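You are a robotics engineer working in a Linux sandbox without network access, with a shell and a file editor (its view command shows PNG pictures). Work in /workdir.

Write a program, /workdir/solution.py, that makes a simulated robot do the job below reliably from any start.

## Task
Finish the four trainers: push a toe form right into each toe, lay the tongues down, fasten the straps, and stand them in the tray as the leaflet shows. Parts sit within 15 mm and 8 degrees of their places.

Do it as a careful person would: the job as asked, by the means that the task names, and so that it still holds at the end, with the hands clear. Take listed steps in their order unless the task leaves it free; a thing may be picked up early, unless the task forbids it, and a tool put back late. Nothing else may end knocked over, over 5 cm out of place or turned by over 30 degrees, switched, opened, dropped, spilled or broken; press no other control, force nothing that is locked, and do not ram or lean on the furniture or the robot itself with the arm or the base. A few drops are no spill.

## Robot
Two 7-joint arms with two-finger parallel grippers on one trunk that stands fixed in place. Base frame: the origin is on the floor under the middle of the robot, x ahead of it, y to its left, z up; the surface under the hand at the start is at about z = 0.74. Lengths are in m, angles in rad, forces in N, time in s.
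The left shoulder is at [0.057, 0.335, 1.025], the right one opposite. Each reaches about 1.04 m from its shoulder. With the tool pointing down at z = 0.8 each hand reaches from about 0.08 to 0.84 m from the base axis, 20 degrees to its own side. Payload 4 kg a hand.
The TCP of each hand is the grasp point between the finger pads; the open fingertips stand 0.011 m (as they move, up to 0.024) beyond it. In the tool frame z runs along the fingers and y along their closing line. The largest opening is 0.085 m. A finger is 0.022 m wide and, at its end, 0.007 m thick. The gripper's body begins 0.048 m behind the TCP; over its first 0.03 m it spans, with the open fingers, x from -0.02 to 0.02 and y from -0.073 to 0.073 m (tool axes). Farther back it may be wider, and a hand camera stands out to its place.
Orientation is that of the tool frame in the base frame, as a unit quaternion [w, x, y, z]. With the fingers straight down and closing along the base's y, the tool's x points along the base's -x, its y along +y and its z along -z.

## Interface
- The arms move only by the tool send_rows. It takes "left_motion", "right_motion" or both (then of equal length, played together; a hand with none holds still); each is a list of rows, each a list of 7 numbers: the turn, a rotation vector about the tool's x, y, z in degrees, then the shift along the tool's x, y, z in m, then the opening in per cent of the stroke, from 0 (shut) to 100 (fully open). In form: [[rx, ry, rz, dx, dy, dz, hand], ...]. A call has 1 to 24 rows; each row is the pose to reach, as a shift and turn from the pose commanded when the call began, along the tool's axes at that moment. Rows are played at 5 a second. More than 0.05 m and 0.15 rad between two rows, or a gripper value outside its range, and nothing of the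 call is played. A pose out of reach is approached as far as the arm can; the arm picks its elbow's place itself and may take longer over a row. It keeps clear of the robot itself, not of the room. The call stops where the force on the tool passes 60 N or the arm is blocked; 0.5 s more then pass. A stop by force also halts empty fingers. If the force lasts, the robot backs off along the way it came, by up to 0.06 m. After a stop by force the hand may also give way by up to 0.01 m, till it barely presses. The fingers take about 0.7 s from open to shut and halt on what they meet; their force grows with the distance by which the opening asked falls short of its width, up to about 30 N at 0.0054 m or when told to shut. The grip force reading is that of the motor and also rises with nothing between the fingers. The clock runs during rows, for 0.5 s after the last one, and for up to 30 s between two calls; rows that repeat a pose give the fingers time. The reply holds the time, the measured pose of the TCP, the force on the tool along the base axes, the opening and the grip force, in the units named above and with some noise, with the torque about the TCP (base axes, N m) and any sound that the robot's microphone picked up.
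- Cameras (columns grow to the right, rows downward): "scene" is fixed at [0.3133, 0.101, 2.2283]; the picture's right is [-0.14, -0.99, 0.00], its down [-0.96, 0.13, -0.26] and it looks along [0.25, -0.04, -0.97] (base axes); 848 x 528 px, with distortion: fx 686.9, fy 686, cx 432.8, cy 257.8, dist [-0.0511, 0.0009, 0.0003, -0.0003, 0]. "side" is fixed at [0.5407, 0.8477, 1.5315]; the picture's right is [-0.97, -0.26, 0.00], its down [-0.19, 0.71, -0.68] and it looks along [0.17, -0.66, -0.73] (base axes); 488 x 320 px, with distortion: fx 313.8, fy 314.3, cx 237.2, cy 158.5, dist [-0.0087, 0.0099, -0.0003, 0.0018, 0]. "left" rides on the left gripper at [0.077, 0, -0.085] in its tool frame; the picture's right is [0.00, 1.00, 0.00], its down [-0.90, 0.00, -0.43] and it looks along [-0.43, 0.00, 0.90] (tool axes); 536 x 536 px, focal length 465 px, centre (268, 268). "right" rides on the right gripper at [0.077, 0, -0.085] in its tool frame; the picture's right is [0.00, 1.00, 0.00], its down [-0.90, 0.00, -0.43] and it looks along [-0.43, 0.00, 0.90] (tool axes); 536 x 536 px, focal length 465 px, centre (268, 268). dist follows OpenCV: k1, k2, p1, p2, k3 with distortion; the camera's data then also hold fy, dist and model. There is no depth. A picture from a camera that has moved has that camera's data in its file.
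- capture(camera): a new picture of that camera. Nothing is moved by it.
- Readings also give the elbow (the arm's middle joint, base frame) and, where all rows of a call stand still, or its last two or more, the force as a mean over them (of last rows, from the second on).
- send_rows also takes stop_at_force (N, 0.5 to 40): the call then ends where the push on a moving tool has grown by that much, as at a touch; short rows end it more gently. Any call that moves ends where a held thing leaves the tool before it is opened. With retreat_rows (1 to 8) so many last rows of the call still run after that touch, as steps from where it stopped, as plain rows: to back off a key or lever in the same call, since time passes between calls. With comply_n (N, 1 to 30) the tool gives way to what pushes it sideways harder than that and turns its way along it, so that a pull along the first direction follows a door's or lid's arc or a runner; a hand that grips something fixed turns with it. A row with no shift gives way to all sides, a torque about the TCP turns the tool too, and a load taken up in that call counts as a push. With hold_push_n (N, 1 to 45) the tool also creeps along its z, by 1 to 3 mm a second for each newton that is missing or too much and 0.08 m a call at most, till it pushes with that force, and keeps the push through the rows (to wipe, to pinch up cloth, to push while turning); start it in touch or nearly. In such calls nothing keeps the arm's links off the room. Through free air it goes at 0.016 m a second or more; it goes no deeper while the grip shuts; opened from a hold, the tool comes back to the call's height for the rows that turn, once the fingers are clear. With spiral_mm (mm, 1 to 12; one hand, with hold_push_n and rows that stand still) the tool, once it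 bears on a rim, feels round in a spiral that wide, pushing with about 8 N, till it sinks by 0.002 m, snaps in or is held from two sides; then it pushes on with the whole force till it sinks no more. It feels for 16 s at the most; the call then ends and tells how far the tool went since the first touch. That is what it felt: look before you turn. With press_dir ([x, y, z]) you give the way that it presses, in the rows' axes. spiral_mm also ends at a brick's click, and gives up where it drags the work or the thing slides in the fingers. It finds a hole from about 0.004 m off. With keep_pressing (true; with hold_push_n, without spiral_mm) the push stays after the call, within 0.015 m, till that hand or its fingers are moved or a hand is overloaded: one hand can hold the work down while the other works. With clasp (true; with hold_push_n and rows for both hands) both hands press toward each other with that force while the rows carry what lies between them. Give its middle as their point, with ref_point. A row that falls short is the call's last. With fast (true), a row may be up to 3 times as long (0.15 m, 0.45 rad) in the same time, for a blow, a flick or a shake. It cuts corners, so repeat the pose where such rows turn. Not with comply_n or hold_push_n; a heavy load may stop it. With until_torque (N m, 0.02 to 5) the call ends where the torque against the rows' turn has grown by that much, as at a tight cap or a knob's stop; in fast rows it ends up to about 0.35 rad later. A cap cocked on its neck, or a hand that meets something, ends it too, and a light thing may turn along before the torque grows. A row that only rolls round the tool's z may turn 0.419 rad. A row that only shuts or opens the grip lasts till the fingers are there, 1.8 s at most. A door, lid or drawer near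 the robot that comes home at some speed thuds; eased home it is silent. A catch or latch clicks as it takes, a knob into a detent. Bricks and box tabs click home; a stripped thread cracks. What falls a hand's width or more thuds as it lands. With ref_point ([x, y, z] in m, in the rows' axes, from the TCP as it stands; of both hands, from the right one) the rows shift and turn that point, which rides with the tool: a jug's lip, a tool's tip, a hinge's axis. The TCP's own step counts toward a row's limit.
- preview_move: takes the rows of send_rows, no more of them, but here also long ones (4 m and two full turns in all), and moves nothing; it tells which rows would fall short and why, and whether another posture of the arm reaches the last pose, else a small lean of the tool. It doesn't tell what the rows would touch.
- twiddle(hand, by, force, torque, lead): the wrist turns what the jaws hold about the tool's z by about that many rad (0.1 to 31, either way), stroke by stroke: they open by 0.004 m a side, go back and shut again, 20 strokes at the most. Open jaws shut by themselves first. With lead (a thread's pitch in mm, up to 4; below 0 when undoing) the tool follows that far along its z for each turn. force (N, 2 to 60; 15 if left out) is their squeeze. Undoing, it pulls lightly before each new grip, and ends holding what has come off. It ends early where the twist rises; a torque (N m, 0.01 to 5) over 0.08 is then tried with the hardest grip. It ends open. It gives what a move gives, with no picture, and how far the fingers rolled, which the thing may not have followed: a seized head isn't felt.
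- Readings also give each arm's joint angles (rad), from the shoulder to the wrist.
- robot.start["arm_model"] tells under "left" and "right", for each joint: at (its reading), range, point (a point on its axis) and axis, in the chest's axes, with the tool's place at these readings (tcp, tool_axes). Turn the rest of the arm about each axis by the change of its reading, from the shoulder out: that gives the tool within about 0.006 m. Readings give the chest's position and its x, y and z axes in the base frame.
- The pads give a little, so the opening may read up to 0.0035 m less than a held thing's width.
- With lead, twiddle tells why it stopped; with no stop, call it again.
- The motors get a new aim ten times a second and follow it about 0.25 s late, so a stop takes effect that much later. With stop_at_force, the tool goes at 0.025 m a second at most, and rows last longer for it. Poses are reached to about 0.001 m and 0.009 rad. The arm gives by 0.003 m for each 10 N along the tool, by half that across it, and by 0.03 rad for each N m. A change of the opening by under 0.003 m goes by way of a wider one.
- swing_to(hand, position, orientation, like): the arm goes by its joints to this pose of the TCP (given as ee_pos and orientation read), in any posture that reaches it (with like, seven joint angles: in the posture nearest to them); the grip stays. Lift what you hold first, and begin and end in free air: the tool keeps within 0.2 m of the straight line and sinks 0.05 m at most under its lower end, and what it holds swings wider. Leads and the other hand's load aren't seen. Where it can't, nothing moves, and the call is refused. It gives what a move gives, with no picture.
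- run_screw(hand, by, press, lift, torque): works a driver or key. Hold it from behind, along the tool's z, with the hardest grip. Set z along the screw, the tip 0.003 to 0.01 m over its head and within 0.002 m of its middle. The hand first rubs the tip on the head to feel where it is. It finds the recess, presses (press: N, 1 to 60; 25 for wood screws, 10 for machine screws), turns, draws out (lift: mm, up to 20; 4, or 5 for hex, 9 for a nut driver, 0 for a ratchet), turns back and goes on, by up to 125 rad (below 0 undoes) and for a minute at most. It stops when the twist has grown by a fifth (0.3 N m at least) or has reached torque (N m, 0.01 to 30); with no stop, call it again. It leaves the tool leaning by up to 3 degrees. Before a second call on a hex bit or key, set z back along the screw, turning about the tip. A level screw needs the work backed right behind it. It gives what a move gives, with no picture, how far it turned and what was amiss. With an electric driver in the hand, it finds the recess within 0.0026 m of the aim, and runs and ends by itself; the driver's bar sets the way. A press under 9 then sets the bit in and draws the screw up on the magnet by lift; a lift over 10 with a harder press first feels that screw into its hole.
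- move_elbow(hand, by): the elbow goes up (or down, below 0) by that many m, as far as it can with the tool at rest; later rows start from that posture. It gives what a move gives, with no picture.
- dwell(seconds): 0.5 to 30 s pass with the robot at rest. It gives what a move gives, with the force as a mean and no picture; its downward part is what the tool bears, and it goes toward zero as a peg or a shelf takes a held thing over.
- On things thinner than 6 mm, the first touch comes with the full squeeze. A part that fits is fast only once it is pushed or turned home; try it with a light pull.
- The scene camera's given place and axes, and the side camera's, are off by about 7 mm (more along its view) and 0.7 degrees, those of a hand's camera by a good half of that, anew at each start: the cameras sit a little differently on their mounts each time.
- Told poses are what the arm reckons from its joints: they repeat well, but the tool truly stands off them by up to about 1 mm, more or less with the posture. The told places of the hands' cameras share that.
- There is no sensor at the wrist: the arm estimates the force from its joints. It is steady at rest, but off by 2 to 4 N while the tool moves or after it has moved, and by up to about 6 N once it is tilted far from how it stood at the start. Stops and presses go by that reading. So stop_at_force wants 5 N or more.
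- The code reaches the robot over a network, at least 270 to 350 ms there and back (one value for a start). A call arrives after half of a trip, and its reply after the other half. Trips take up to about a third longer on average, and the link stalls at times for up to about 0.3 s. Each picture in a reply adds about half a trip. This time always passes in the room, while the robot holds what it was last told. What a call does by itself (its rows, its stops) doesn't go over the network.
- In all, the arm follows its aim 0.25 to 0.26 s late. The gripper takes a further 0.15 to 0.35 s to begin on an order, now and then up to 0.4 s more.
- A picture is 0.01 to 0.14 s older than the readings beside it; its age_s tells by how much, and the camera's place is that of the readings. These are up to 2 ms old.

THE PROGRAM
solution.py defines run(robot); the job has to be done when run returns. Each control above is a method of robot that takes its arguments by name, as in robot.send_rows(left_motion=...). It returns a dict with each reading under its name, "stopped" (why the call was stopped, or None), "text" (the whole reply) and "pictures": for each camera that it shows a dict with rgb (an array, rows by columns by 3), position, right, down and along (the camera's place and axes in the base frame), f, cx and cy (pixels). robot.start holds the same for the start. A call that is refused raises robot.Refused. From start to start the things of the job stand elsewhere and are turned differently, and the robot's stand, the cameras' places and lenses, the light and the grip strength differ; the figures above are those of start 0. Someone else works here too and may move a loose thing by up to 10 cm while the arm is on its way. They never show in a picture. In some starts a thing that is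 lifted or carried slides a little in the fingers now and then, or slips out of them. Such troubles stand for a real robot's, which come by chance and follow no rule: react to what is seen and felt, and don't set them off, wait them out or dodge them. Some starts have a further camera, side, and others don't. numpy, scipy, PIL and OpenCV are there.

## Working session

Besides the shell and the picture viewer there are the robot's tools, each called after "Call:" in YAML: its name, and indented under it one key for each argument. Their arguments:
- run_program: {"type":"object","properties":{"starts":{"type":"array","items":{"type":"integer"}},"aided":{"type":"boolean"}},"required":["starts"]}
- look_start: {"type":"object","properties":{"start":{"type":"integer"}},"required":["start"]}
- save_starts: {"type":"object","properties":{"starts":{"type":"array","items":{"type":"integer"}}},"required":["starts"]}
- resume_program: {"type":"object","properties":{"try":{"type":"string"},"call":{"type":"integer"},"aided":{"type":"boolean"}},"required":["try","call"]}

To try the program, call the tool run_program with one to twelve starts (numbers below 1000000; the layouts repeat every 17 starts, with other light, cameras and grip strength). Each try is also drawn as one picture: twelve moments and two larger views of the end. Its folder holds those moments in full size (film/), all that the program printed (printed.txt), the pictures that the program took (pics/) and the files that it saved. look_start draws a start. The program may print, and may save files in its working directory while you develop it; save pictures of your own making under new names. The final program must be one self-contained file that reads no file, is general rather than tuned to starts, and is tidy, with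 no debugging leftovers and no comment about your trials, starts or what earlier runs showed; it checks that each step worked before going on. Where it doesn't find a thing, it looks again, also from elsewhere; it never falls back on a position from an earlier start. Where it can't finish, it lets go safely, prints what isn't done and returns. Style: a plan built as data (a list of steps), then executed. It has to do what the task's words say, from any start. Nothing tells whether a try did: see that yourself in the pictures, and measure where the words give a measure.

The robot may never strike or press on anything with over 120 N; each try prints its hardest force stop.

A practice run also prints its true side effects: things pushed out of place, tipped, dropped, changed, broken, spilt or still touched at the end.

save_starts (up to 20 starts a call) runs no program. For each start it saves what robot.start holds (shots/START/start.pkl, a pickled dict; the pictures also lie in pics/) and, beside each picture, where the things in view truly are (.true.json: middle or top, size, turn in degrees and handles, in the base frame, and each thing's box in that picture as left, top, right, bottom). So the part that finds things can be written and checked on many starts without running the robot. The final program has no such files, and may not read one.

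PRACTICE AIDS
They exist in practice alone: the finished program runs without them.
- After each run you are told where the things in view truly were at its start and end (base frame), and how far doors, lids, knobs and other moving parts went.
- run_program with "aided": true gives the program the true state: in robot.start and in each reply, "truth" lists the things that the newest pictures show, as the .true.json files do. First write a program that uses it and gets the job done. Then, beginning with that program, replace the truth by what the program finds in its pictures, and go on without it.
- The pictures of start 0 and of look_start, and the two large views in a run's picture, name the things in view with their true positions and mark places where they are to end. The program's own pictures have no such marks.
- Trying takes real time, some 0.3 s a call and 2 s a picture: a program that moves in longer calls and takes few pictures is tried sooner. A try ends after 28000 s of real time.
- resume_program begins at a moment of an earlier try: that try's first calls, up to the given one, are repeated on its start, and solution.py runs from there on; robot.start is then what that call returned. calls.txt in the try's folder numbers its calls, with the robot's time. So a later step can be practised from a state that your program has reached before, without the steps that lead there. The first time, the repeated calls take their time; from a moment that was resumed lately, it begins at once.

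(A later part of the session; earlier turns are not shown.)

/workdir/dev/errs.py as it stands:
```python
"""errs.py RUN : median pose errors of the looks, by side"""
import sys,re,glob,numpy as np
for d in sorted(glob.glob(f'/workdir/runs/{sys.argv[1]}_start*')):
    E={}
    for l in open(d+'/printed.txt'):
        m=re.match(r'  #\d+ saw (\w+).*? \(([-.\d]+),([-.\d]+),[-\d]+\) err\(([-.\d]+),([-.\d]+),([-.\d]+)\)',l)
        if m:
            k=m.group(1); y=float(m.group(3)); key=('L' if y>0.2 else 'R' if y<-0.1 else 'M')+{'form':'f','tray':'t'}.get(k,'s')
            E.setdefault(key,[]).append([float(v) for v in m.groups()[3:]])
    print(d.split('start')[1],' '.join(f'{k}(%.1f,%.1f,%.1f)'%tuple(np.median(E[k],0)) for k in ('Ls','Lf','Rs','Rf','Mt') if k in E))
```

Call:
run_program:
  starts: [102,120,121,123,124,125,126,127]
  aided: true

```text
start 102: the program ran to its end; ended at 1468 s after 613 calls; force stops 0; side effects: none; picture: runs/028_start102/film.png
truly, at the start (base frame, m): pair tray middle [0.652, 0.069, 0.752], turned -90.0 degrees; blue left trainer middle [0.635, 0.392, 0.793], turned -86.0 degrees; toe form middle [0.886, 0.482, 0.76], turned -112.0 degrees; blue right trainer middle [0.674, 0.538, 0.793], turned -93.0 degrees; toe form middle [0.879, 0.346, 0.76], turned 72.0 degrees; green left trainer middle [0.643, -0.373, 0.793], turned -89.0 degrees; toe form middle [0.835, -0.153, 0.76], turned -2.0 degrees; green right trainer middle [0.665, -0.233, 0.793], turned -90.0 degrees; toe form middle [0.904, -0.32, 0.76], turned 4.0 degrees; blue left strap end middle [0.643, 0.315, 0.88], turned to 68.8 degrees (shut 0.0, open 70.0); blue left inner collar middle [0.602, 0.362, 0.812], turned to -0.0 degrees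 (shut 0.0, open 28.0); green right strap end middle [0.668, -0.156, 0.88], turned to 68.8 degrees (shut 0.0, open 70.0); blue left strap middle [0.641, 0.332, 0.824], turned to 86.0 degrees (shut 0.0, open 88.0); blue left outer collar middle [0.599, 0.419, 0.812], turned to -0.0 degrees (shut 0.0, open 28.0); blue left tongue middle [0.659, 0.394, 0.845], turned to 60.0 degrees (shut 0.0, open 75.0); green right inner collar middle [0.63, -0.205, 0.812], turned to -0.0 degrees (shut 0.0, open 28.0)
truly, at the end (base frame, m): pair tray middle [0.652, 0.069, 0.752], turned -90.0 degrees; blue left trainer middle [0.67, 0.39, 0.793], turned -68.0 degrees; toe form middle [0.653, 0.374, 0.778], turned 113.0 degrees; blue right trainer middle [0.685, 0.538, 0.793], turned -94.0 degrees; toe form middle [0.736, 0.535, 0.783], turned -94.0 degrees; green left trainer middle [0.65, 0.017, 0.798], turned -90.0 degrees; toe form middle [0.701, -0.086, 0.788], turned -91.0 degrees; green right trainer middle [0.65, -0.086, 0.798], turned -90.0 degrees; toe form middle [0.701, 0.016, 0.788], turned -90.0 degrees; blue left strap end middle [0.677, 0.381, 0.881], turned to 40.0 degrees (shut 0.0, open 70.0); blue left outer collar middle [0.627, 0.404, 0.812], turned to -0.0 degrees (shut 0.0, open 28.0); blue left inner collar middle [0.649, 0.351, 0.812], turned to -0.0 degrees (shut 0.0, open 28.0); blue left tongue middle [0.692, 0.399, 0.845], turned to 59.8 degrees (shut 0.0, open 75.0); blue left strap middle [0.688, 0.351, 0.833], turned to 50.0 degrees (shut 0.0, open 88.0); green left outer collar middle [0.615, 0.046, 0.817], turned to -0.0 degrees (shut 0.0, open 28.0); green left tongue middle [0.645, 0.018, 0.825], turned to -0.0 degrees (shut 0.0, open 75.0)
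truly, parts that move: blue left strap end turns from 0 (shut) to 70 (open) degrees: 68.8 at the start, 40 to 68.8 on the way, 40 at the end; blue left inner collar turns from 0 (shut) to 28 (open) degrees: -0 at the start, -0 to 7.9 on the way, -0 at the end; green right strap end turns from 0 (shut) to 70 (open) degrees: 68.8 at the start, -0 to 69.1 on the way, -0 at the end; blue left strap turns from 0 (shut) to 88 (open) degrees: 86 at the start, 50 to 86 on the way, 50 at the end; blue left outer collar turns from 0 (shut) to 28 (open) degrees: -0 at the start, -0 to 21.9 on the way, -0 at the end; blue left tongue turns from 0 (shut) to 75 (open) degrees: 60 at the start, 59.8 to 60 on the way, 59.8 at the end; green right inner collar turns from 0 (shut) to 28 (open) degrees: -0 at the start, -0 to 11.6 on the way, -0 at the end; green left strap end turns from 0 (shut) to 70 (open) degrees: 68.8 at the start, -0 to 69.2 on the way, -0 at the end
; cpu 68

start 120: the program ran to its end; ended at 1927 s after 886 calls; force stops 0; side effects: none; picture: runs/028_start120/film.png
truly, at the start (base frame, m): pair tray middle [0.701, 0.094, 0.752], turned -90.0 degrees; blue left trainer middle [0.72, 0.372, 0.793], turned -90.0 degrees; toe form middle [0.903, 0.505, 0.76], turned -29.0 degrees; blue right trainer middle [0.707, 0.56, 0.793], turned -49.0 degrees; toe form middle [0.909, 0.247, 0.76], turned -178.0 degrees; green left trainer middle [0.682, -0.365, 0.793], turned -78.0 degrees; toe form middle [0.887, -0.142, 0.76], turned 0.0 degrees; green right trainer middle [0.693, -0.192, 0.793], turned -86.0 degrees; toe form middle [1.007, -0.321, 0.76], turned -75.0 degrees; green right strap end middle [0.69, -0.114, 0.88], turned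 to 68.8 degrees (shut 0.0, open 70.0); green right inner collar middle [0.656, -0.167, 0.812], turned to -0.0 degrees (shut 0.0, open 28.0); green right outer collar middle [0.66, -0.223, 0.812], turned to -0.0 degrees (shut 0.0, open 28.0); green right strap middle [0.691, -0.132, 0.824], turned to 86.0 degrees (shut 0.0, open 88.0); green right tongue middle [0.717, -0.191, 0.845], turned to 60.0 degrees (shut 0.0, open 75.0); blue left strap end middle [0.722, 0.294, 0.88], turned to 68.8 degrees (shut 0.0, open 70.0); green left outer collar middle [0.642, -0.343, 0.812], turned to -0.0 degrees (shut 0.0, open 28.0)
truly, at the end (base frame, m): pair tray middle [0.701, 0.094, 0.752], turned -90.0 degrees; blue left trainer middle [0.7, 0.249, 0.798], turned -90.0 degrees; toe form middle [0.75, 0.15, 0.788], turned -90.0 degrees; blue right trainer middle [0.7, 0.148, 0.798], turned -90.0 degrees; toe form middle [0.751, 0.248, 0.788], turned -89.0 degrees; green left trainer middle [0.682, -0.365, 0.793], turned -78.0 degrees; toe form middle [0.871, -0.108, 0.76], turned -19.0 degrees; green right trainer middle [0.702, -0.061, 0.798], turned -90.0 degrees; toe form middle [0.753, -0.06, 0.788], turned -91.0 degrees; green left outer collar middle [0.642, -0.343, 0.812], turned to -0.0 degrees (shut 0.0, open 28.0); green left strap end middle [0.701, -0.44, 0.88], turned to 68.8 degrees (shut 0.0, open 70.0); blue left outer collar middle [0.665, 0.278, 0.817], turned to -0.0 degrees (shut 0.0, open 28.0); green left inner collar middle [0.654, -0.399, 0.812], turned to -0.0 degrees (shut 0.0, open 28.0); green left tongue middle [0.705, -0.359, 0.845], turned to 60.0 degrees (shut 0.0, open 75.0); blue left inner collar middle [0.666, 0.221, 0.817], turned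 to -0.0 degrees (shut 0.0, open 28.0); blue left tongue middle [0.696, 0.25, 0.825], turned to -0.0 degrees (shut 0.0, open 75.0)
truly, parts that move: green right strap end turns from 0 (shut) to 70 (open) degrees: 68.8 at the start, -0 to 69.2 on the way, -0 at the end; green right inner collar turns from 0 (shut) to 28 (open) degrees: -0 at the start, -0 to 12.9 on the way, -0 at the end; green right outer collar turns from 0 (shut) to 28 (open) degrees: -0 at the start, -0 to 10.4 on the way, -0 at the end; green right strap turns from 0 (shut) to 88 (open) degrees: 86 at the start, -0 to 86.5 on the way, -0 at the end; green right tongue turns from 0 (shut) to 75 (open) degrees: 60 at the start, -0 to 60 on the way, -0 at the end; blue left strap end turns from 0 (shut) to 70 (open) degrees: 68.8 at the start, -0 to 69.5 on the way, -0 at the end; green left outer collar turns from 0 (shut) to 28 (open) degrees: -0 at the start, -0 to -0 on the way, -0 at the end; blue left inner collar turns from 0 (shut) to 28 (open) degrees: -0 at the start, -0 to 11.6 on the way, -0 at the end
 cpu 332

start 121: the program ran to its end; ended at 1265 s after 558 calls; force stops 0; side effects: fin navy l form on the floor; fin navy r form on the floor; picture: runs/028_start121/film.png
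truly, at the start (base frame, m): pair tray middle [0.651, 0.089, 0.752], turned -91.0 degrees; blue left trainer middle [0.661, 0.386, 0.793], turned -87.0 degrees; toe form middle [0.848, 0.585, 0.76], turned -87.0 degrees; blue right trainer middle [0.646, 0.547, 0.793], turned -110.0 degrees; toe form middle [0.846, 0.326, 0.76], turned 178.0 degrees; green left trainer middle [0.655, -0.377, 0.793], turned -68.0 degrees; toe form middle [0.85, -0.163, 0.76], turned -3.0 degrees; green right trainer middle [0.637, -0.209, 0.793], turned -97.0 degrees; toe form middle [0.969, -0.263, 0.76], turned -88.0 degrees; green right strap end middle [0.65, -0.133, 0.88], turned to 68.8 degrees (shut 0.0, open 70.0); green right inner collar middle [0.606, -0.177, 0.812], turned to -0.0 degrees (shut 0.0, open 28.0); green right tongue middle [0.661, -0.213, 0.845], turned to 60.0 degrees (shut 0.0, open 75.0); green right outer collar middle [0.599, -0.234, 0.812], turned to -0.0 degrees (shut 0.0, open 28.0); green right strap middle [0.647, -0.151, 0.824], turned to 86.0 degrees (shut 0.0, open 88.0); blue left strap end middle [0.667, 0.309, 0.88], turned to 68.8 degrees (shut 0.0, open 70.0); green left outer collar middle [0.612, -0.363, 0.812], turned to -0.0 degrees (shut 0.0, open 28.0)
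truly, at the end (base frame, m): pair tray middle [0.651, 0.089, 0.752], turned -91.0 degrees; blue left trainer middle [0.661, 0.386, 0.793], turned -87.0 degrees; toe form middle [0.424, 0.725, 0.011], turned 160.0 degrees; blue right trainer middle [0.656, 0.545, 0.793], turned -114.0 degrees; toe form middle [0.332, 0.688, 0.02], turned -117.0 degrees; green left trainer middle [0.655, -0.377, 0.793], turned -68.0 degrees; toe form middle [0.644, 0.549, 0.798], turned -114.0 degrees; green right trainer middle [0.637, -0.209, 0.793], turned -97.0 degrees; toe form middle [0.702, 0.456, 0.766], turned 86.0 degrees; green left strap end middle [0.687, -0.448, 0.88], turned to 68.8 degrees (shut 0.0, open 70.0); blue left strap end middle [0.667, 0.309, 0.879], turned to 68.9 degrees (shut 0.0, open 70.0); green left tongue middle [0.677, -0.368, 0.845], turned to 60.0 degrees (shut 0.0, open 75.0); blue left inner collar middle [0.627, 0.357, 0.812], turned to -0.0 degrees (shut 0.0, open 28.0); green left strap middle [0.68, -0.431, 0.824], turned to 86.0 degrees (shut 0.0, open 88.0); blue left outer collar middle [0.625, 0.414, 0.812], turned to -0.0 degrees (shut 0.0, open 28.0); blue left strap middle [0.666, 0.327, 0.824], turned to 86.2 degrees (shut 0.0, open 88.0)
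truly, parts that move: green right strap end turns from 0 (shut) to 70 (open) degrees: 68.8 at the start, 68.8 to 68.8 on the way, 68.8 at the end; green right inner collar turns from 0 (shut) to 28 (open) degrees: -0 at the start, -0 to -0 on the way, -0 at the end; green right tongue turns from 0 (shut) to 75 (open) degrees: 60 at the start, 60 to 60 on the way, 60 at the end; green right outer collar turns from 0 (shut) to 28 (open) degrees: -0 at the start, -0 to -0 on the way, -0 at the end; green right strap turns from 0 (shut) to 88 (open) degrees: 86 at the start, 86 to 86 on the way, 86 at the end; blue left strap end turns from 0 (shut) to 70 (open) degrees: 68.8 at the start, 68.8 to 68.9 on the way, 68.9 at the end; green left outer collar turns from 0 (shut) to 28 (open) degrees: -0 at the start, -0 to -0 on the way, -0 at the end; blue left inner collar turns from 0 (shut) to 28 (open) degrees: -0 at the start, -0 to -0 on the way, -0 at the end
 cpu 146

start 123: the program ran to its end; ended at 1561 s after 678 calls; force stops 0; side effects: none; picture: runs/028_start123/film.png
truly, at the start (base frame, m): pair tray middle [0.692, 0.079, 0.752], turned -89.0 degrees; blue left trainer middle [0.701, 0.37, 0.793], turned -88.0 degrees; toe form middle [0.997, 0.506, 0.76], turned -60.0 degrees; blue right trainer middle [0.686, 0.579, 0.793], turned -35.0 degrees; toe form middle [0.877, 0.318, 0.76], turned 177.0 degrees; green left trainer middle [0.719, -0.329, 0.793], turned -88.0 degrees; toe form middle [0.889, -0.221, 0.76], turned -4.0 degrees; green right trainer middle [0.692, -0.217, 0.793], turned -88.0 degrees; toe form middle [0.937, -0.387, 0.76], turned 119.0 degrees; green right strap end middle [0.693, -0.14, 0.88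], turned to 68.8 degrees (shut 0.0, open 70.0); green right inner collar middle [0.657, -0.19, 0.812], turned to -0.0 degrees (shut 0.0, open 28.0); green right outer collar middle [0.659, -0.247, 0.812], turned to -0.0 degrees (shut 0.0, open 28.0); green right tongue middle [0.716, -0.217, 0.845], turned to 60.0 degrees (shut 0.0, open 75.0); green right strap middle [0.693, -0.157, 0.824], turned to 86.0 degrees (shut 0.0, open 88.0); blue left strap end middle [0.707, 0.293, 0.88], turned to 68.8 degrees (shut 0.0, open 70.0); green left outer collar middle [0.683, -0.301, 0.812], turned to -0.0 degrees (shut 0.0, open 28.0)
truly, at the end (base frame, m): pair tray middle [0.692, 0.079, 0.752], turned -89.0 degrees; blue left trainer middle [0.69, 0.234, 0.798], turned -90.0 degrees; toe form middle [0.743, 0.134, 0.788], turned -94.0 degrees; blue right trainer middle [0.692, 0.131, 0.798], turned -90.0 degrees; toe form middle [0.741, 0.234, 0.788], turned -89.0 degrees; green left trainer middle [0.691, 0.027, 0.798], turned -89.0 degrees; toe form middle [0.744, -0.073, 0.788], turned -88.0 degrees; green right trainer middle [0.692, -0.075, 0.798], turned -89.0 degrees; toe form middle [0.742, 0.027, 0.788], turned -89.0 degrees; blue left outer collar middle [0.655, 0.262, 0.817], turned to -0.0 degrees (shut 0.0, open 28.0); blue left inner collar middle [0.656, 0.206, 0.817], turned to -0.0 degrees (shut 0.0, open 28.0); blue left tongue middle [0.685, 0.234, 0.825], turned to -0.0 degrees (shut 0.0, open 75.0); blue left strap end middle [0.693, 0.266, 0.816], turned to -0.0 degrees (shut 0.0, open 70.0); blue left strap middle [0.693, 0.216, 0.83], turned to -0.0 degrees (shut 0.0, open 88.0); blue right inner collar middle [0.657, 0.159, 0.817], turned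 to -0.0 degrees (shut 0.0, open 28.0); blue right strap middle [0.695, 0.148, 0.83], turned to -0.0 degrees (shut 0.0, open 88.0)
truly, parts that move: green right strap end turns from 0 (shut) to 70 (open) degrees: 68.8 at the start, -0 to 69.1 on the way, -0 at the end; green right inner collar turns from 0 (shut) to 28 (open) degrees: -0 at the start, -0 to 10.4 on the way, -0 at the end; green right outer collar turns from 0 (shut) to 28 (open) degrees: -0 at the start, -0 to 12.1 on the way, -0 at the end; green right tongue turns from 0 (shut) to 75 (open) degrees: 60 at the start, -0 to 60 on the way, -0 at the end; green right strap turns from 0 (shut) to 88 (open) degrees: 86 at the start, -0 to 86.4 on the way, -0 at the end; blue left strap end turns from 0 (shut) to 70 (open) degrees: 68.8 at the start, -0 to 69.4 on the way, -0 at the end; green left outer collar turns from 0 (shut) to 28 (open) degrees: -0 at the start, -0 to 10.3 on the way, -0 at the end; blue left inner collar turns from 0 (shut) to 28 (open) degrees: -0 at the start, -0 to 11.8 on the way, -0 at the end
; cpu 85

start 124: the program ran to its end; ended at 1621 s after 732 calls; force stops 0; side effects: none; picture: runs/028_start124/film.png
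truly, at the start (base frame, m): pair tray middle [0.714, 0.081, 0.752], turned -89.0 degrees; blue left trainer middle [0.696, 0.363, 0.793], turned -86.0 degrees; toe form middle [0.977, 0.515, 0.76], turned -78.0 degrees; blue right trainer middle [0.679, 0.488, 0.793], turned -91.0 degrees; toe form middle [0.891, 0.302, 0.76], turned -179.0 degrees; green left trainer middle [0.697, -0.377, 0.793], turned -110.0 degrees; toe form middle [0.879, -0.202, 0.76], turned -4.0 degrees; green right trainer middle [0.689, -0.22, 0.793], turned -96.0 degrees; toe form middle [0.914, -0.356, 0.76], turned 147.0 degrees; blue left strap end middle [0.704, 0.286, 0.88], turned to 68.8 degrees (shut 0.0, open 70.0); blue left inner collar middle [0.663, 0.332, 0.812], turned to -0.0 degrees (shut 0.0, open 28.0); blue left strap middle [0.703, 0.304, 0.824], turned to 86.0 degrees (shut 0.0, open 88.0); blue left outer collar middle [0.659, 0.389, 0.812], turned to -0.0 degrees (shut 0.0, open 28.0); blue left tongue middle [0.719, 0.365, 0.845], turned to 60.0 degrees (shut 0.0, open 75.0); green right strap end middle [0.7, -0.144, 0.88], turned to 68.8 degrees (shut 0.0, open 70.0); blue right outer collar middle [0.644, 0.459, 0.812], turned to -0.0 degrees (shut 0.0, open 28.0)
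truly, at the end (base frame, m): pair tray middle [0.714, 0.081, 0.752], turned -89.0 degrees; blue left trainer middle [0.712, 0.238, 0.798], turned -89.0 degrees; toe form middle [0.679, 0.489, 0.819], turned -88.0 degrees; blue right trainer middle [0.679, 0.488, 0.793], turned -92.0 degrees; toe form middle [0.763, 0.235, 0.788], turned -86.0 degrees; green left trainer middle [0.715, 0.03, 0.798], turned -89.0 degrees; toe form middle [0.77, -0.071, 0.788], turned -87.0 degrees; green right trainer middle [0.717, -0.073, 0.798], turned -89.0 degrees; toe form middle [0.766, 0.03, 0.788], turned -90.0 degrees; blue right outer collar middle [0.643, 0.458, 0.813], turned to 8.7 degrees (shut 0.0, open 28.0); blue left outer collar middle [0.677, 0.266, 0.817], turned to -0.0 degrees (shut 0.0, open 28.0); blue left inner collar middle [0.678, 0.209, 0.817], turned to -0.0 degrees (shut 0.0, open 28.0); blue left tongue middle [0.708, 0.238, 0.825], turned to -0.0 degrees (shut 0.0, open 75.0); blue right tongue middle [0.703, 0.487, 0.845], turned to 60.7 degrees (shut 0.0, open 75.0); blue right inner collar middle [0.645, 0.519, 0.813], turned to 8.6 degrees (shut 0.0, open 28.0); blue left strap end middle [0.715, 0.27, 0.816], turned to -0.0 degrees (shut 0.0, open 70.0)
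truly, parts that move: blue left strap end turns from 0 (shut) to 70 (open) degrees: 68.8 at the start, -0 to 69.5 on the way, -0 at the end; blue left inner collar turns from 0 (shut) to 28 (open) degrees: -0 at the start, -0 to 11.3 on the way, -0 at the end; blue left strap turns from 0 (shut) to 88 (open) degrees: 86 at the start, -0 to 86.8 on the way, -0 at the end; blue left outer collar turns from 0 (shut) to 28 (open) degrees: -0 at the start, -0 to 10.3 on the way, -0 at the end; blue left tongue turns from 0 (shut) to 75 (open) degrees: 60 at the start, -0 to 60 on the way, -0 at the end; green right strap end turns from 0 (shut) to 70 (open) degrees: 68.8 at the start, -0 to 69.7 on the way, -0 at the end; blue right outer collar turns from 0 (shut) to 28 (open) degrees: -0 at the start, -0 to 11.2 on the way, 8.7 at the end; green left strap end turns from 0 (shut) to 70 (open) degrees: 68.8 at the start, -0 to 69.2 on the way, -0 at the end
; cpu 68

start 125: the program ran to its end; ended at 1662 s after 757 calls; force stops 0; side effects: none; picture: runs/028_start125/film.png
truly, at the start (base frame, m): pair tray middle [0.711, 0.089, 0.752], turned -91.0 degrees; blue left trainer middle [0.698, 0.365, 0.793], turned -90.0 degrees; toe form middle [0.905, 0.494, 0.76], turned 179.0 degrees; blue right trainer middle [0.71, 0.528, 0.793], turned -77.0 degrees; toe form middle [0.893, 0.297, 0.76], turned 179.0 degrees; green left trainer middle [0.685, -0.331, 0.793], turned -94.0 degrees; toe form middle [0.902, -0.191, 0.76], turned -101.0 degrees; green right trainer middle [0.679, -0.201, 0.793], turned -95.0 degrees; toe form middle [0.969, -0.318, 0.76], turned -8.0 degrees; green right strap end middle [0.689, -0.124, 0.88],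 turned to 68.8 degrees (shut 0.0, open 70.0); green right inner collar middle [0.646, -0.17, 0.812], turned to -0.0 degrees (shut 0.0, open 28.0); blue left strap end middle [0.702, 0.288, 0.88], turned to 68.8 degrees (shut 0.0, open 70.0); green right outer collar middle [0.642, -0.227, 0.812], turned to -0.0 degrees (shut 0.0, open 28.0); green right tongue middle [0.702, -0.204, 0.845], turned to 60.0 degrees (shut 0.0, open 75.0); green right strap middle [0.687, -0.142, 0.824], turned to 86.0 degrees (shut 0.0, open 88.0); blue left inner collar middle [0.664, 0.337, 0.812], turned to -0.0 degrees (shut 0.0, open 28.0)
truly, at the end (base frame, m): pair tray middle [0.711, 0.089, 0.752], turned -91.0 degrees; blue left trainer middle [0.725, 0.363, 0.793], turned -80.0 degrees; toe form middle [0.752, 0.516, 0.783], turned -89.0 degrees; blue right trainer middle [0.701, 0.515, 0.793], turned -90.0 degrees; toe form middle [0.76, 0.034, 0.788], turned -91.0 degrees; green left trainer middle [0.708, 0.037, 0.798], turned -91.0 degrees; toe form middle [0.701, 0.356, 0.803], turned -157.0 degrees; green right trainer middle [0.707, -0.065, 0.798], turned -90.0 degrees; toe form middle [0.758, -0.064, 0.788], turned -90.0 degrees; blue left strap end middle [0.73, 0.354, 0.88], turned to 39.8 degrees (shut 0.0, open 70.0); green left outer collar middle [0.674, 0.067, 0.817], turned to -0.0 degrees (shut 0.0, open 28.0); green left tongue middle [0.703, 0.038, 0.825], turned to -0.0 degrees (shut 0.0, open 75.0); green left strap middle [0.71, 0.02, 0.83], turned to -0.0 degrees (shut 0.0, open 88.0); green left inner collar middle [0.673, 0.01, 0.817], turned to -0.0 degrees (shut 0.0, open 28.0); green left strap end middle [0.711, 0.07, 0.816], turned to -0.0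 degrees (shut 0.0, open 70.0); blue left outer collar middle [0.686, 0.386, 0.812], turned to -0.0 degrees (shut 0.0, open 28.0)
truly, parts that move: green right strap end turns from 0 (shut) to 70 (open) degrees: 68.8 at the start, -0 to 69.3 on the way, -0 at the end; green right inner collar turns from 0 (shut) to 28 (open) degrees: -0 at the start, -0 to 10.8 on the way, -0 at the end; blue left strap end turns from 0 (shut) to 70 (open) degrees: 68.8 at the start, 39.8 to 68.8 on the way, 39.8 at the end; green right outer collar turns from 0 (shut) to 28 (open) degrees: -0 at the start, -0 to 11.9 on the way, -0 at the end; green right tongue turns from 0 (shut) to 75 (open) degrees: 60 at the start, -0 to 60 on the way, -0 at the end; green right strap turns from 0 (shut) to 88 (open) degrees: 86 at the start, -0 to 86.6 on the way, -0 at the end; blue left inner collar turns from 0 (shut) to 28 (open) degrees: -0 at the start, -0 to 8.6 on the way, -0 at the end; blue left strap turns from 0 (shut) to 88 (open) degrees: 86 at the start, 49.7 to 86 on the way, 49.7 at the end
 cpu 101

start 126: the program ran to its end; ended at 1862 s after 804 calls; force stops 0; side effects: none; picture: runs/028_start126/film.png
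truly, at the start (base frame, m): pair tray middle [0.702, 0.077, 0.752], turned 92.0 degrees; blue left trainer middle [0.713, 0.369, 0.793], turned -86.0 degrees; toe form middle [1.005, 0.399, 0.76], turned -76.0 degrees; blue right trainer middle [0.698, 0.489, 0.793], turned -90.0 degrees; toe form middle [0.883, 0.368, 0.76], turned -179.0 degrees; green left trainer middle [0.673, -0.352, 0.793], turned -89.0 degrees; toe form middle [0.957, -0.19, 0.76], turned -85.0 degrees; green right trainer middle [0.706, -0.227, 0.793], turned -89.0 degrees; toe form middle [0.894, -0.353, 0.76], turned 23.0 degrees; green right strap end middle [0.708, -0.15, 0.88], turned to 68.8 degrees (shut 0.0, open 70.0); green right inner collar middle [0.67, -0.2, 0.812], turned to -0.0 degrees (shut 0.0, open 28.0); green right outer collar middle [0.672, -0.257, 0.812], turned to -0.0 degrees (shut 0.0, open 28.0); green left outer collar middle [0.638, -0.323, 0.812], turned to -0.0 degrees (shut 0.0, open 28.0); green right strap middle [0.707, -0.167, 0.824], turned to 86.0 degrees (shut 0.0, open 88.0); green right tongue middle [0.73, -0.227, 0.845], turned to 60.0 degrees (shut 0.0, open 75.0); green left tongue middle [0.697, -0.351, 0.845], turned to 60.0 degrees (shut 0.0, open 75.0)
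truly, at the end (base frame, m): pair tray middle [0.702, 0.077, 0.752], turned 92.0 degrees; blue left trainer middle [0.706, -0.074, 0.798], turned 91.0 degrees; toe form middle [0.656, 0.022, 0.788], turned 92.0 degrees; blue right trainer middle [0.707, 0.024, 0.798], turned 92.0 degrees; toe form middle [0.655, -0.074, 0.788], turned 91.0 degrees; green left trainer middle [0.699, 0.131, 0.798], turned 92.0 degrees; toe form middle [0.654, 0.229, 0.788], turned 92.0 degrees; green right trainer middle [0.705, 0.232, 0.798], turned 92.0 degrees; toe form middle [0.648, 0.13, 0.788], turned 93.0 degrees; green right strap end middle [0.701, 0.264, 0.816], turned to -0.0 degrees (shut 0.0, open 70.0); green right strap middle [0.703, 0.214, 0.83], turned to -0.0 degrees (shut 0.0, open 88.0); green right tongue middle [0.709, 0.232, 0.825], turned to -0.0 degrees (shut 0.0, open 75.0); green left strap middle [0.696, 0.148, 0.83], turned to -0.0 degrees (shut 0.0, open 88.0); green right outer collar middle [0.739, 0.262, 0.817], turned to -0.0 degrees (shut 0.0, open 28.0); green left tongue middle [0.704, 0.131, 0.825], turned to -0.0 degrees (shut 0.0, open 75.0); green right inner collar middle [0.741, 0.205, 0.817], turned to -0.0 degrees (shut 0.0, open 28.0)
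truly, parts that move: green right strap end turns from 0 (shut) to 70 (open) degrees: 68.8 at the start, -0 to 69.3 on the way, -0 at the end; green right inner collar turns from 0 (shut) to 28 (open) degrees: -0 at the start, -0 to 11.1 on the way, -0 at the end; green right outer collar turns from 0 (shut) to 28 (open) degrees: -0 at the start, -0 to 10.1 on the way, -0 at the end; green left outer collar turns from 0 (shut) to 28 (open) degrees: -0 at the start, -0 to 9.8 on the way, -0 at the end; green right strap turns from 0 (shut) to 88 (open) degrees: 86 at the start, -0 to 86.7 on the way, -0 at the end; green right tongue turns from 0 (shut) to 75 (open) degrees: 60 at the start, -0 to 60 on the way, -0 at the end; green left tongue turns from 0 (shut) to 75 (open) degrees: 60 at the start, -0 to 60 on the way, -0 at the end; green left strap end turns from 0 (shut) to 70 (open) degrees: 68.8 at the start, -0 to 69.2 on the way, -0 at the end
 cpu 107

start 127: the program ran to its end; ended at 1974 s after 873 calls; force stops 0; side effects: none; picture: runs/028_start127/film.png
truly, at the start (base frame, m): pair tray middle [0.717, 0.08, 0.752], turned -92.0 degrees; blue left trainer middle [0.679, 0.372, 0.793], turned -91.0 degrees; toe form middle [0.894, 0.493, 0.76], turned 103.0 degrees; blue right trainer middle [0.672, 0.544, 0.793], turned -49.0 degrees; toe form middle [0.949, 0.351, 0.76], turned 174.0 degrees; green left trainer middle [0.7, -0.359, 0.793], turned -67.0 degrees; toe form middle [0.9, -0.123, 0.76], turned -2.0 degrees; green right trainer middle [0.676, -0.2, 0.793], turned -92.0 degrees; toe form middle [0.965, -0.365, 0.76], turned -101.0 degrees; green right strap end middle [0.681, -0.123, 0.88], turned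 to 68.8 degrees (shut 0.0, open 70.0); green right inner collar middle [0.642, -0.171, 0.812], turned to -0.0 degrees (shut 0.0, open 28.0); blue left strap end middle [0.68, 0.295, 0.88], turned to 68.8 degrees (shut 0.0, open 70.0); green right strap middle [0.68, -0.141, 0.824], turned to 86.0 degrees (shut 0.0, open 88.0); green right outer collar middle [0.64, -0.228, 0.812], turned to -0.0 degrees (shut 0.0, open 28.0); green right tongue middle [0.699, -0.201, 0.845], turned to 60.0 degrees (shut 0.0, open 75.0); blue left strap middle [0.68, 0.312, 0.824], turned to 86.0 degrees (shut 0.0, open 88.0)
truly, at the end (base frame, m): pair tray middle [0.717, 0.08, 0.752], turned -92.0 degrees; blue left trainer middle [0.556, 0.336, 0.793], turned -83.0 degrees; toe form middle [0.768, 0.136, 0.788], turned -94.0 degrees; blue right trainer middle [0.718, 0.134, 0.798], turned -92.0 degrees; toe form middle [0.575, 0.342, 0.782], turned -85.0 degrees; green left trainer middle [0.716, 0.028, 0.798], turned -91.0 degrees; toe form middle [0.767, 0.026, 0.788], turned -92.0 degrees; green right trainer middle [0.711, -0.074, 0.798], turned -92.0 degrees; toe form middle [0.762, -0.075, 0.788], turned -92.0 degrees; blue left strap end middle [0.559, 0.339, 0.873], turned to 33.6 degrees (shut 0.0, open 70.0); blue left tongue middle [0.558, 0.337, 0.832], turned to 20.3 degrees (shut 0.0, open 75.0); blue left strap middle [0.563, 0.299, 0.833], turned to 42.0 degrees (shut 0.0, open 88.0); blue left outer collar middle [0.518, 0.361, 0.812], turned to -0.0 degrees (shut 0.0, open 28.0); blue left inner collar middle [0.525, 0.305, 0.812], turned to -0.0 degrees (shut 0.0, open 28.0); blue right inner collar middle [0.684, 0.163, 0.817], turned to -0.0 degrees (shut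 0.0, open 28.0); blue right strap middle [0.721, 0.151, 0.83], turned to -0.0 degrees (shut 0.0, open 88.0)
truly, parts that move: green right strap end turns from 0 (shut) to 70 (open) degrees: 68.8 at the start, -0 to 69.2 on the way, -0 at the end; green right inner collar turns from 0 (shut) to 28 (open) degrees: -0 at the start, -0 to 11.6 on the way, -0 at the end; blue left strap end turns from 0 (shut) to 70 (open) degrees: 68.8 at the start, 26.5 to 68.8 on the way, 33.6 at the end; green right strap turns from 0 (shut) to 88 (open) degrees: 86 at the start, -0 to 86.4 on the way, -0 at the end; green right outer collar turns from 0 (shut) to 28 (open) degrees: -0 at the start, -0 to 10.5 on the way, -0 at the end; green right tongue turns from 0 (shut) to 75 (open) degrees: 60 at the start, -0 to 60 on the way, -0 at the end; blue left strap turns from 0 (shut) to 88 (open) degrees: 86 at the start, 33.1 to 86 on the way, 42 at the end; blue left inner collar turns from 0 (shut) to 28 (open) degrees: -0 at the start, -0 to 9.4 on the way, -0 at the end
; cpu 80
```

```bash
cd /workdir; python3 dev/errs.py 028; python3 dev/s.py 028 | cut -c1-620
```

```text
102 Ls(0.7,-0.1,0.1) Lf(-0.3,-0.1,0.0) Rs(0.5,-0.6,-0.2) Rf(-0.4,-0.8,0.4) Mt(0.0,-0.9,-0.2)
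120 Ls(0.8,0.3,-0.1) Lf(-0.2,0.1,0.1) Rs(1.6,1.2,-0.1) Rf(-0.7,0.5,-0.1) Mt(0.4,0.4,0.3)
121 Ls(1.5,0.0,0.1) Lf(0.4,-0.6,0.1) Rf(-1.4,0.0,0.0)
123 Ls(-0.8,1.3,-0.2) Lf(-1.3,1.9,0.3) Rs(1.9,-0.3,-0.1) Rf(0.7,-0.7,0.2) Mt(-1.1,1.7,-0.2)
124 Ls(1.1,0.6,-0.1) Lf(0.9,0.5,-0.2) Rs(0.2,0.5,0.1) Rf(-0.9,0.9,0.1) Mt(1.1,1.2,-0.4)
125 Ls(-0.1,-0.5,0.1) Lf(-1.9,-0.3,-0.3) Rs(0.3,-0.4,-0.1) Rf(-0.8,-0.6,-0.7) Mt(-1.9,0.6,0.2)
126 Ls(-0.9,0.6,0.1) Lf(-2.0,0.6,0.0) Rs(2.5,-1.0,-0.2) Rf(1.8,-1.2,-0.6) Mt(-1.1,2.4,-0.1)
127 Ls(1.0,0.9,0.2) Lf(0.1,0.4,0.9) Rs(0.0,0.8,0.1) Rf(-0.9,0.2,-0.2) Mt(0.5,1.3,0.5)
== 102 
  #29 I:br P D P LEFT#64 (-5,-2,56 t17 y0)s47/-2 U (16,-3,42 t2 y-4)s34/0 U (51,1,43 t1 y0)s1/1 
  #93 I:bl P t [form did not go into blue left] D 
  #118 I:bl P t [form did not go into blue left] D 
  #145 I:bl P t ~ [form did not go into blue left] D ~ ~ 
  #172 I:bl P t ~ ~ [form did not go into blue left] D ~ ~ 
  #199 I:bl P t ~ ~ [form did not go into blue left] D ~ t ~ 
  #226 I:bl P ~ (-23,-9,38 t152 y-178)sinf/0 H (-22,-9,38 t152 y-178)sinf/0 H (-22,-8,38 t153 y-177)sinf/0 U [blue left moved] = H (-21,-8,38 t153 y-178)sinf/0 H (-22,-8,38 t154 y-179)sinf/0 U [blue left moved] = ND 
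  #307 I:gr P D P (-6,-1,56 t17 y0)s47/-2 U (18,-2,42 t2 y-4)s31/1 U (50,0,43 t1 y-1)s2/0 
  #370 I:gl N P D P (-5,1,56 t17 y0)s47/2 U (18,2,42 t2 y3)s31/0 U (51,-1,43 t1 y0)s2/0 T...x3 St...x3 Mgl Mgr Mbr [noway move blue right]...x8 [noway move blue right] [During handling of above exception, another exce] [too many setbacks] 
  END 613 calls 1467.4 s; cpu 68
== 120 Mbr 
  #40 I:br P (-11,-1,58 t19 y0)s53/-3 U (29,-2,42 t1 y-1)s21/-1 U (51,1,43 t1 y0)s1/0 
  #86 I:bl N...x3 t N P D P (-11,1,58 t19 y-1)s52/0 U (25,2,42 t1 y0)s25/2 U (51,-2,43 t1 y0)s1/-2 
  #199 I:gr P (-13,-2,58 t19 y-1)s54/-3 U (13,-3,42 t2 y-2)s36/-1 U (51,0,43 t1 y-1)s2/0 
  #246 I:gl N N [got no toe form into hand] 
  #288 I:gl [got no toe form into hand] 
  #310 I:gl [got no toe form into hand] 
  #332 I:gl [got no toe form into hand] 
  #354 I:gl [got no toe form into hand] 
  #376 I:gl [got no toe form into hand] 
  #398 I:gl [got no toe form into hand] 
  #420 I:gl [got no toe form into hand] 
  #442 I:gl [got no toe form into hand] 
  #464 I:gl [got no toe form into hand] 
  #486 I:gl [got no toe form into hand] 
  #508 I:gl [got no toe form into hand] ND (51,1,43 t1 y0)s0/1 T...x3 St...x3 Mgr Mbr Mbl Mbr...x12 ND Mbl 
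  END 886 calls 1926.9 s; cpu 332
== 121 
  #27 I:br P D P LEFT#56 ~ [left hand was stopped on its way] thud#57 ~ ?f [form unseen] ?gl 
  #97 I:br N t [left hand was stopped on its way] 
  #109 I:br N P D P LEFT#151 ~ [left hand was stopped on its way] thud#152 ~ ?f [form unseen] 
  #189 I:br N P D LEFT#212 ~ [right hand was stopped on its way] ?f 
  #221 I:br P ~ ~ t ~ [form did not go into blue right] D ~ LEFT#244 ~ 
  #250 I:br P LEFT#261 ~...x5 [left hand nohold] ?f 
  #280 I:br ?f...x3 [lost sight of form] ?f 
  #312 I:br ?f...x3 [lost sight of form] ?f [form unseen] 
  #368 I:br P D P (-13,-1,58 t20 y0)s53/-2 ND 
  #413 I:bl ?f ?f [form unseen] 
  #457 I:bl ?f ?f [form unseen] 
  #501 I:bl ?f...x3 [lost sight of form] ?f [form unseen] [form unseen] [During handling of above exception, another exce] [too many setbacks] 
  END 558 calls 1264.2 s; cpu 146
== 123 
  #27 I:br P LEFT#45 (-6,-7,49 t16 y-4)s55/-9 H (23,-3,42 t2 y-9)s27/2 U (51,3,43 t1 y-6)s1/6 U (50,2,43 t1 y-6)s1/6 S = U (51,3,43 t1 y-5)s1/5 
  #105 I:bl N P D REF:swing_to it found no way there; nothing #128 REF:swing_to it found no way there; nothing #130 t P D P LEFT#171 (-3,2,55 t16 y-1)s44/2 U (14,2,42 t2 y3)s36/1 U (51,0,43 t1 y0)s1/1 
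  #201 I:gr N P D P LEFT#248 (-7,-2,56 t18 y0)s49/-2 U (29,-2,42 t1 y-1)s22/-2 U (52,1,43 t1 y1)s2/0 
  #277 I:gl N P D t P (-7,0,57 t18 y-1)s49/0 U (27,1,42 t1 y1)s24/1 U (51,-1,43 t1 y1)s1/-1 T...x3 t T ?gr ?gr St...x3 t St ?gr...x3 Mgl Mgr t Mbr t Mbl ?t [tray unseen]...x3 ?t ?t 
  END 678 calls 1560.8 s; cpu 85
== 124 
  #27 I:br P LEFT#41 ~ t (-10,-0,83 t70 y1)sUP/0 E t (-7,-0,83 t71 y0)sUP/0 U t (-6,-0,83 t72 y0)sUP/0 E t (-4,-0,83 t73 y0)sUP/0 U t (-2,-2,98 t76 y-3)sUP/0 E (2,-1,79 t93 y-2)sUP/0 U = E (0,0,79 t93 y1)sUP/0 U = E (1,0,79 t93 y1)sUP/0 U = E (0,0,79 t95 y4)sUP/0 ND 
  #173 I:bl N N P D P D P (-5,5,49 t16 y0)s54/10 H (26,4,42 t1 y7)s23/0 U (51,-4,43 t1 y3)s1/-5 
  #275 I:gr N P ~ D ~ P LEFT#320 (-17,3,51 t20 y1)s67/8 H (17,-2,42 t2 y6)s34/-5 U (53,2,43 t1 y3)s-1/0 
  #349 I:gl N P D P D P (-5,1,56 t17 y-1)s47/2 U (21,1,42 t2 y-1)s29/1 U (52,-1,43 t1 y0)s1/-1 T...x3 St...x3 Mgl Mgr Mbl Mgl...x8 
  END 732 calls 1620.3 s; cpu 68
== 125 Mbr 
  #40 I:br N N P D P D P LEFT#116 (-1,-2,54 t15 y0)s43/-3 U (15,-1,42 t2 y2)s35/-3 U (52,1,43 t1 y1)s1/1 
  #145 I:bl N...x4 P D P t ~ [form did not go into blue left] D ~ ~ 
  #236 I:bl P ~ ?bl ?bl [lost sight of blue left] ?bl...x10 ?bl ?bl [lost sight of blue left] ND ?bl 
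  #394 I:gr N N P D P LEFT#456 (-8,-2,56 t18 y-1)s50/-2 U (18,-1,42 t2 y-2)s31/-1 U (51,0,43 t1 y0)s2/0 
  #485 I:gl [got no toe form into hand] 
  #509 I:gl N...x3 P D P D P (-11,2,57 t19 y0)s52/2 U (26,2,42 t1 y1)s24/1 U (52,-2,43 t1 y0)s0/-2 T...x3 St...x3 Mgl Mgr Mbr [noway move blue right] Mbr [noway move blue right] [noway move blue right] [During handling of above exception, another exce] [too many setbacks] 
  END 757 calls 1661.6 s; cpu 101
== 126 
  #29 I:br P LEFT#47 (-10,-2,57 t18 y0)s50/-4 U (14,-3,42 t2 y-2)s36/-1 U (51,1,43 t1 y0)s1/0 
  #76 I:bl N N P D P D P LEFT#151 (-4,1,55 t16 y0)s46/2 U (13,2,42 t2 y4)s38/1 U (51,-1,43 t1 y0)s2/0 
  #181 I:gr P (-11,-1,58 t18 y1)s53/0 U (19,-2,42 t2 y0)s31/-2 U (51,0,43 t1 y0)s2/0 
  #227 I:gl N P D P LEFT#275 (-7,3,57 t13 y4)s52/3 U (14,3,42 t2 y4)s37/1 U (51,-1,43 t1 y0)s1/-1 T...x4 St...x3 ?gl ?gl St t ?gl Mgr Mgr Mgl...x3 t Mgl Mbl Mbl Mbr ?t [tray unseen]...x6 
  END 804 calls 1861.6 s; cpu 107
== 127 
  #27 I:br P D P D P LEFT#79 (-11,-2,57 t18 y-2)s52/-4 U (8,-5,46 t7 y-2)s43/-6 U (8,-4,45 t6 y-2)s42/-5 S (43,-1,43 t0 y-3)s9/1 S (50,1,43 t1 y-2)s1/2 
  #132 I:bl N P D P D P ~ (-13,-3,51 t19 y-1)s62/-8 H (18,2,42 t2 y-3)s32/4 U (49,1,43 t1 y-2)s3/1 
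  #223 I:gr P LEFT#241 (-9,-1,57 t18 y0)s51/-2 U (24,-3,42 t2 y2)s27/-3 U (50,0,43 t1 y0)s2/0 
  #270 I:gl N...x4 P D P D P LEFT#369 (-8,1,57 t18 y-1)s51/-1 U (28,3,42 t1 y3)s24/2 U (52,-1,43 t1 y-1)s1/-1 T T t T...x11 ND T T St...x3 Mgl Mgr Mbr...x3 t Mbr...x9 ND Mgr 
  END 873 calls 1973.5 s; cpu 80
```

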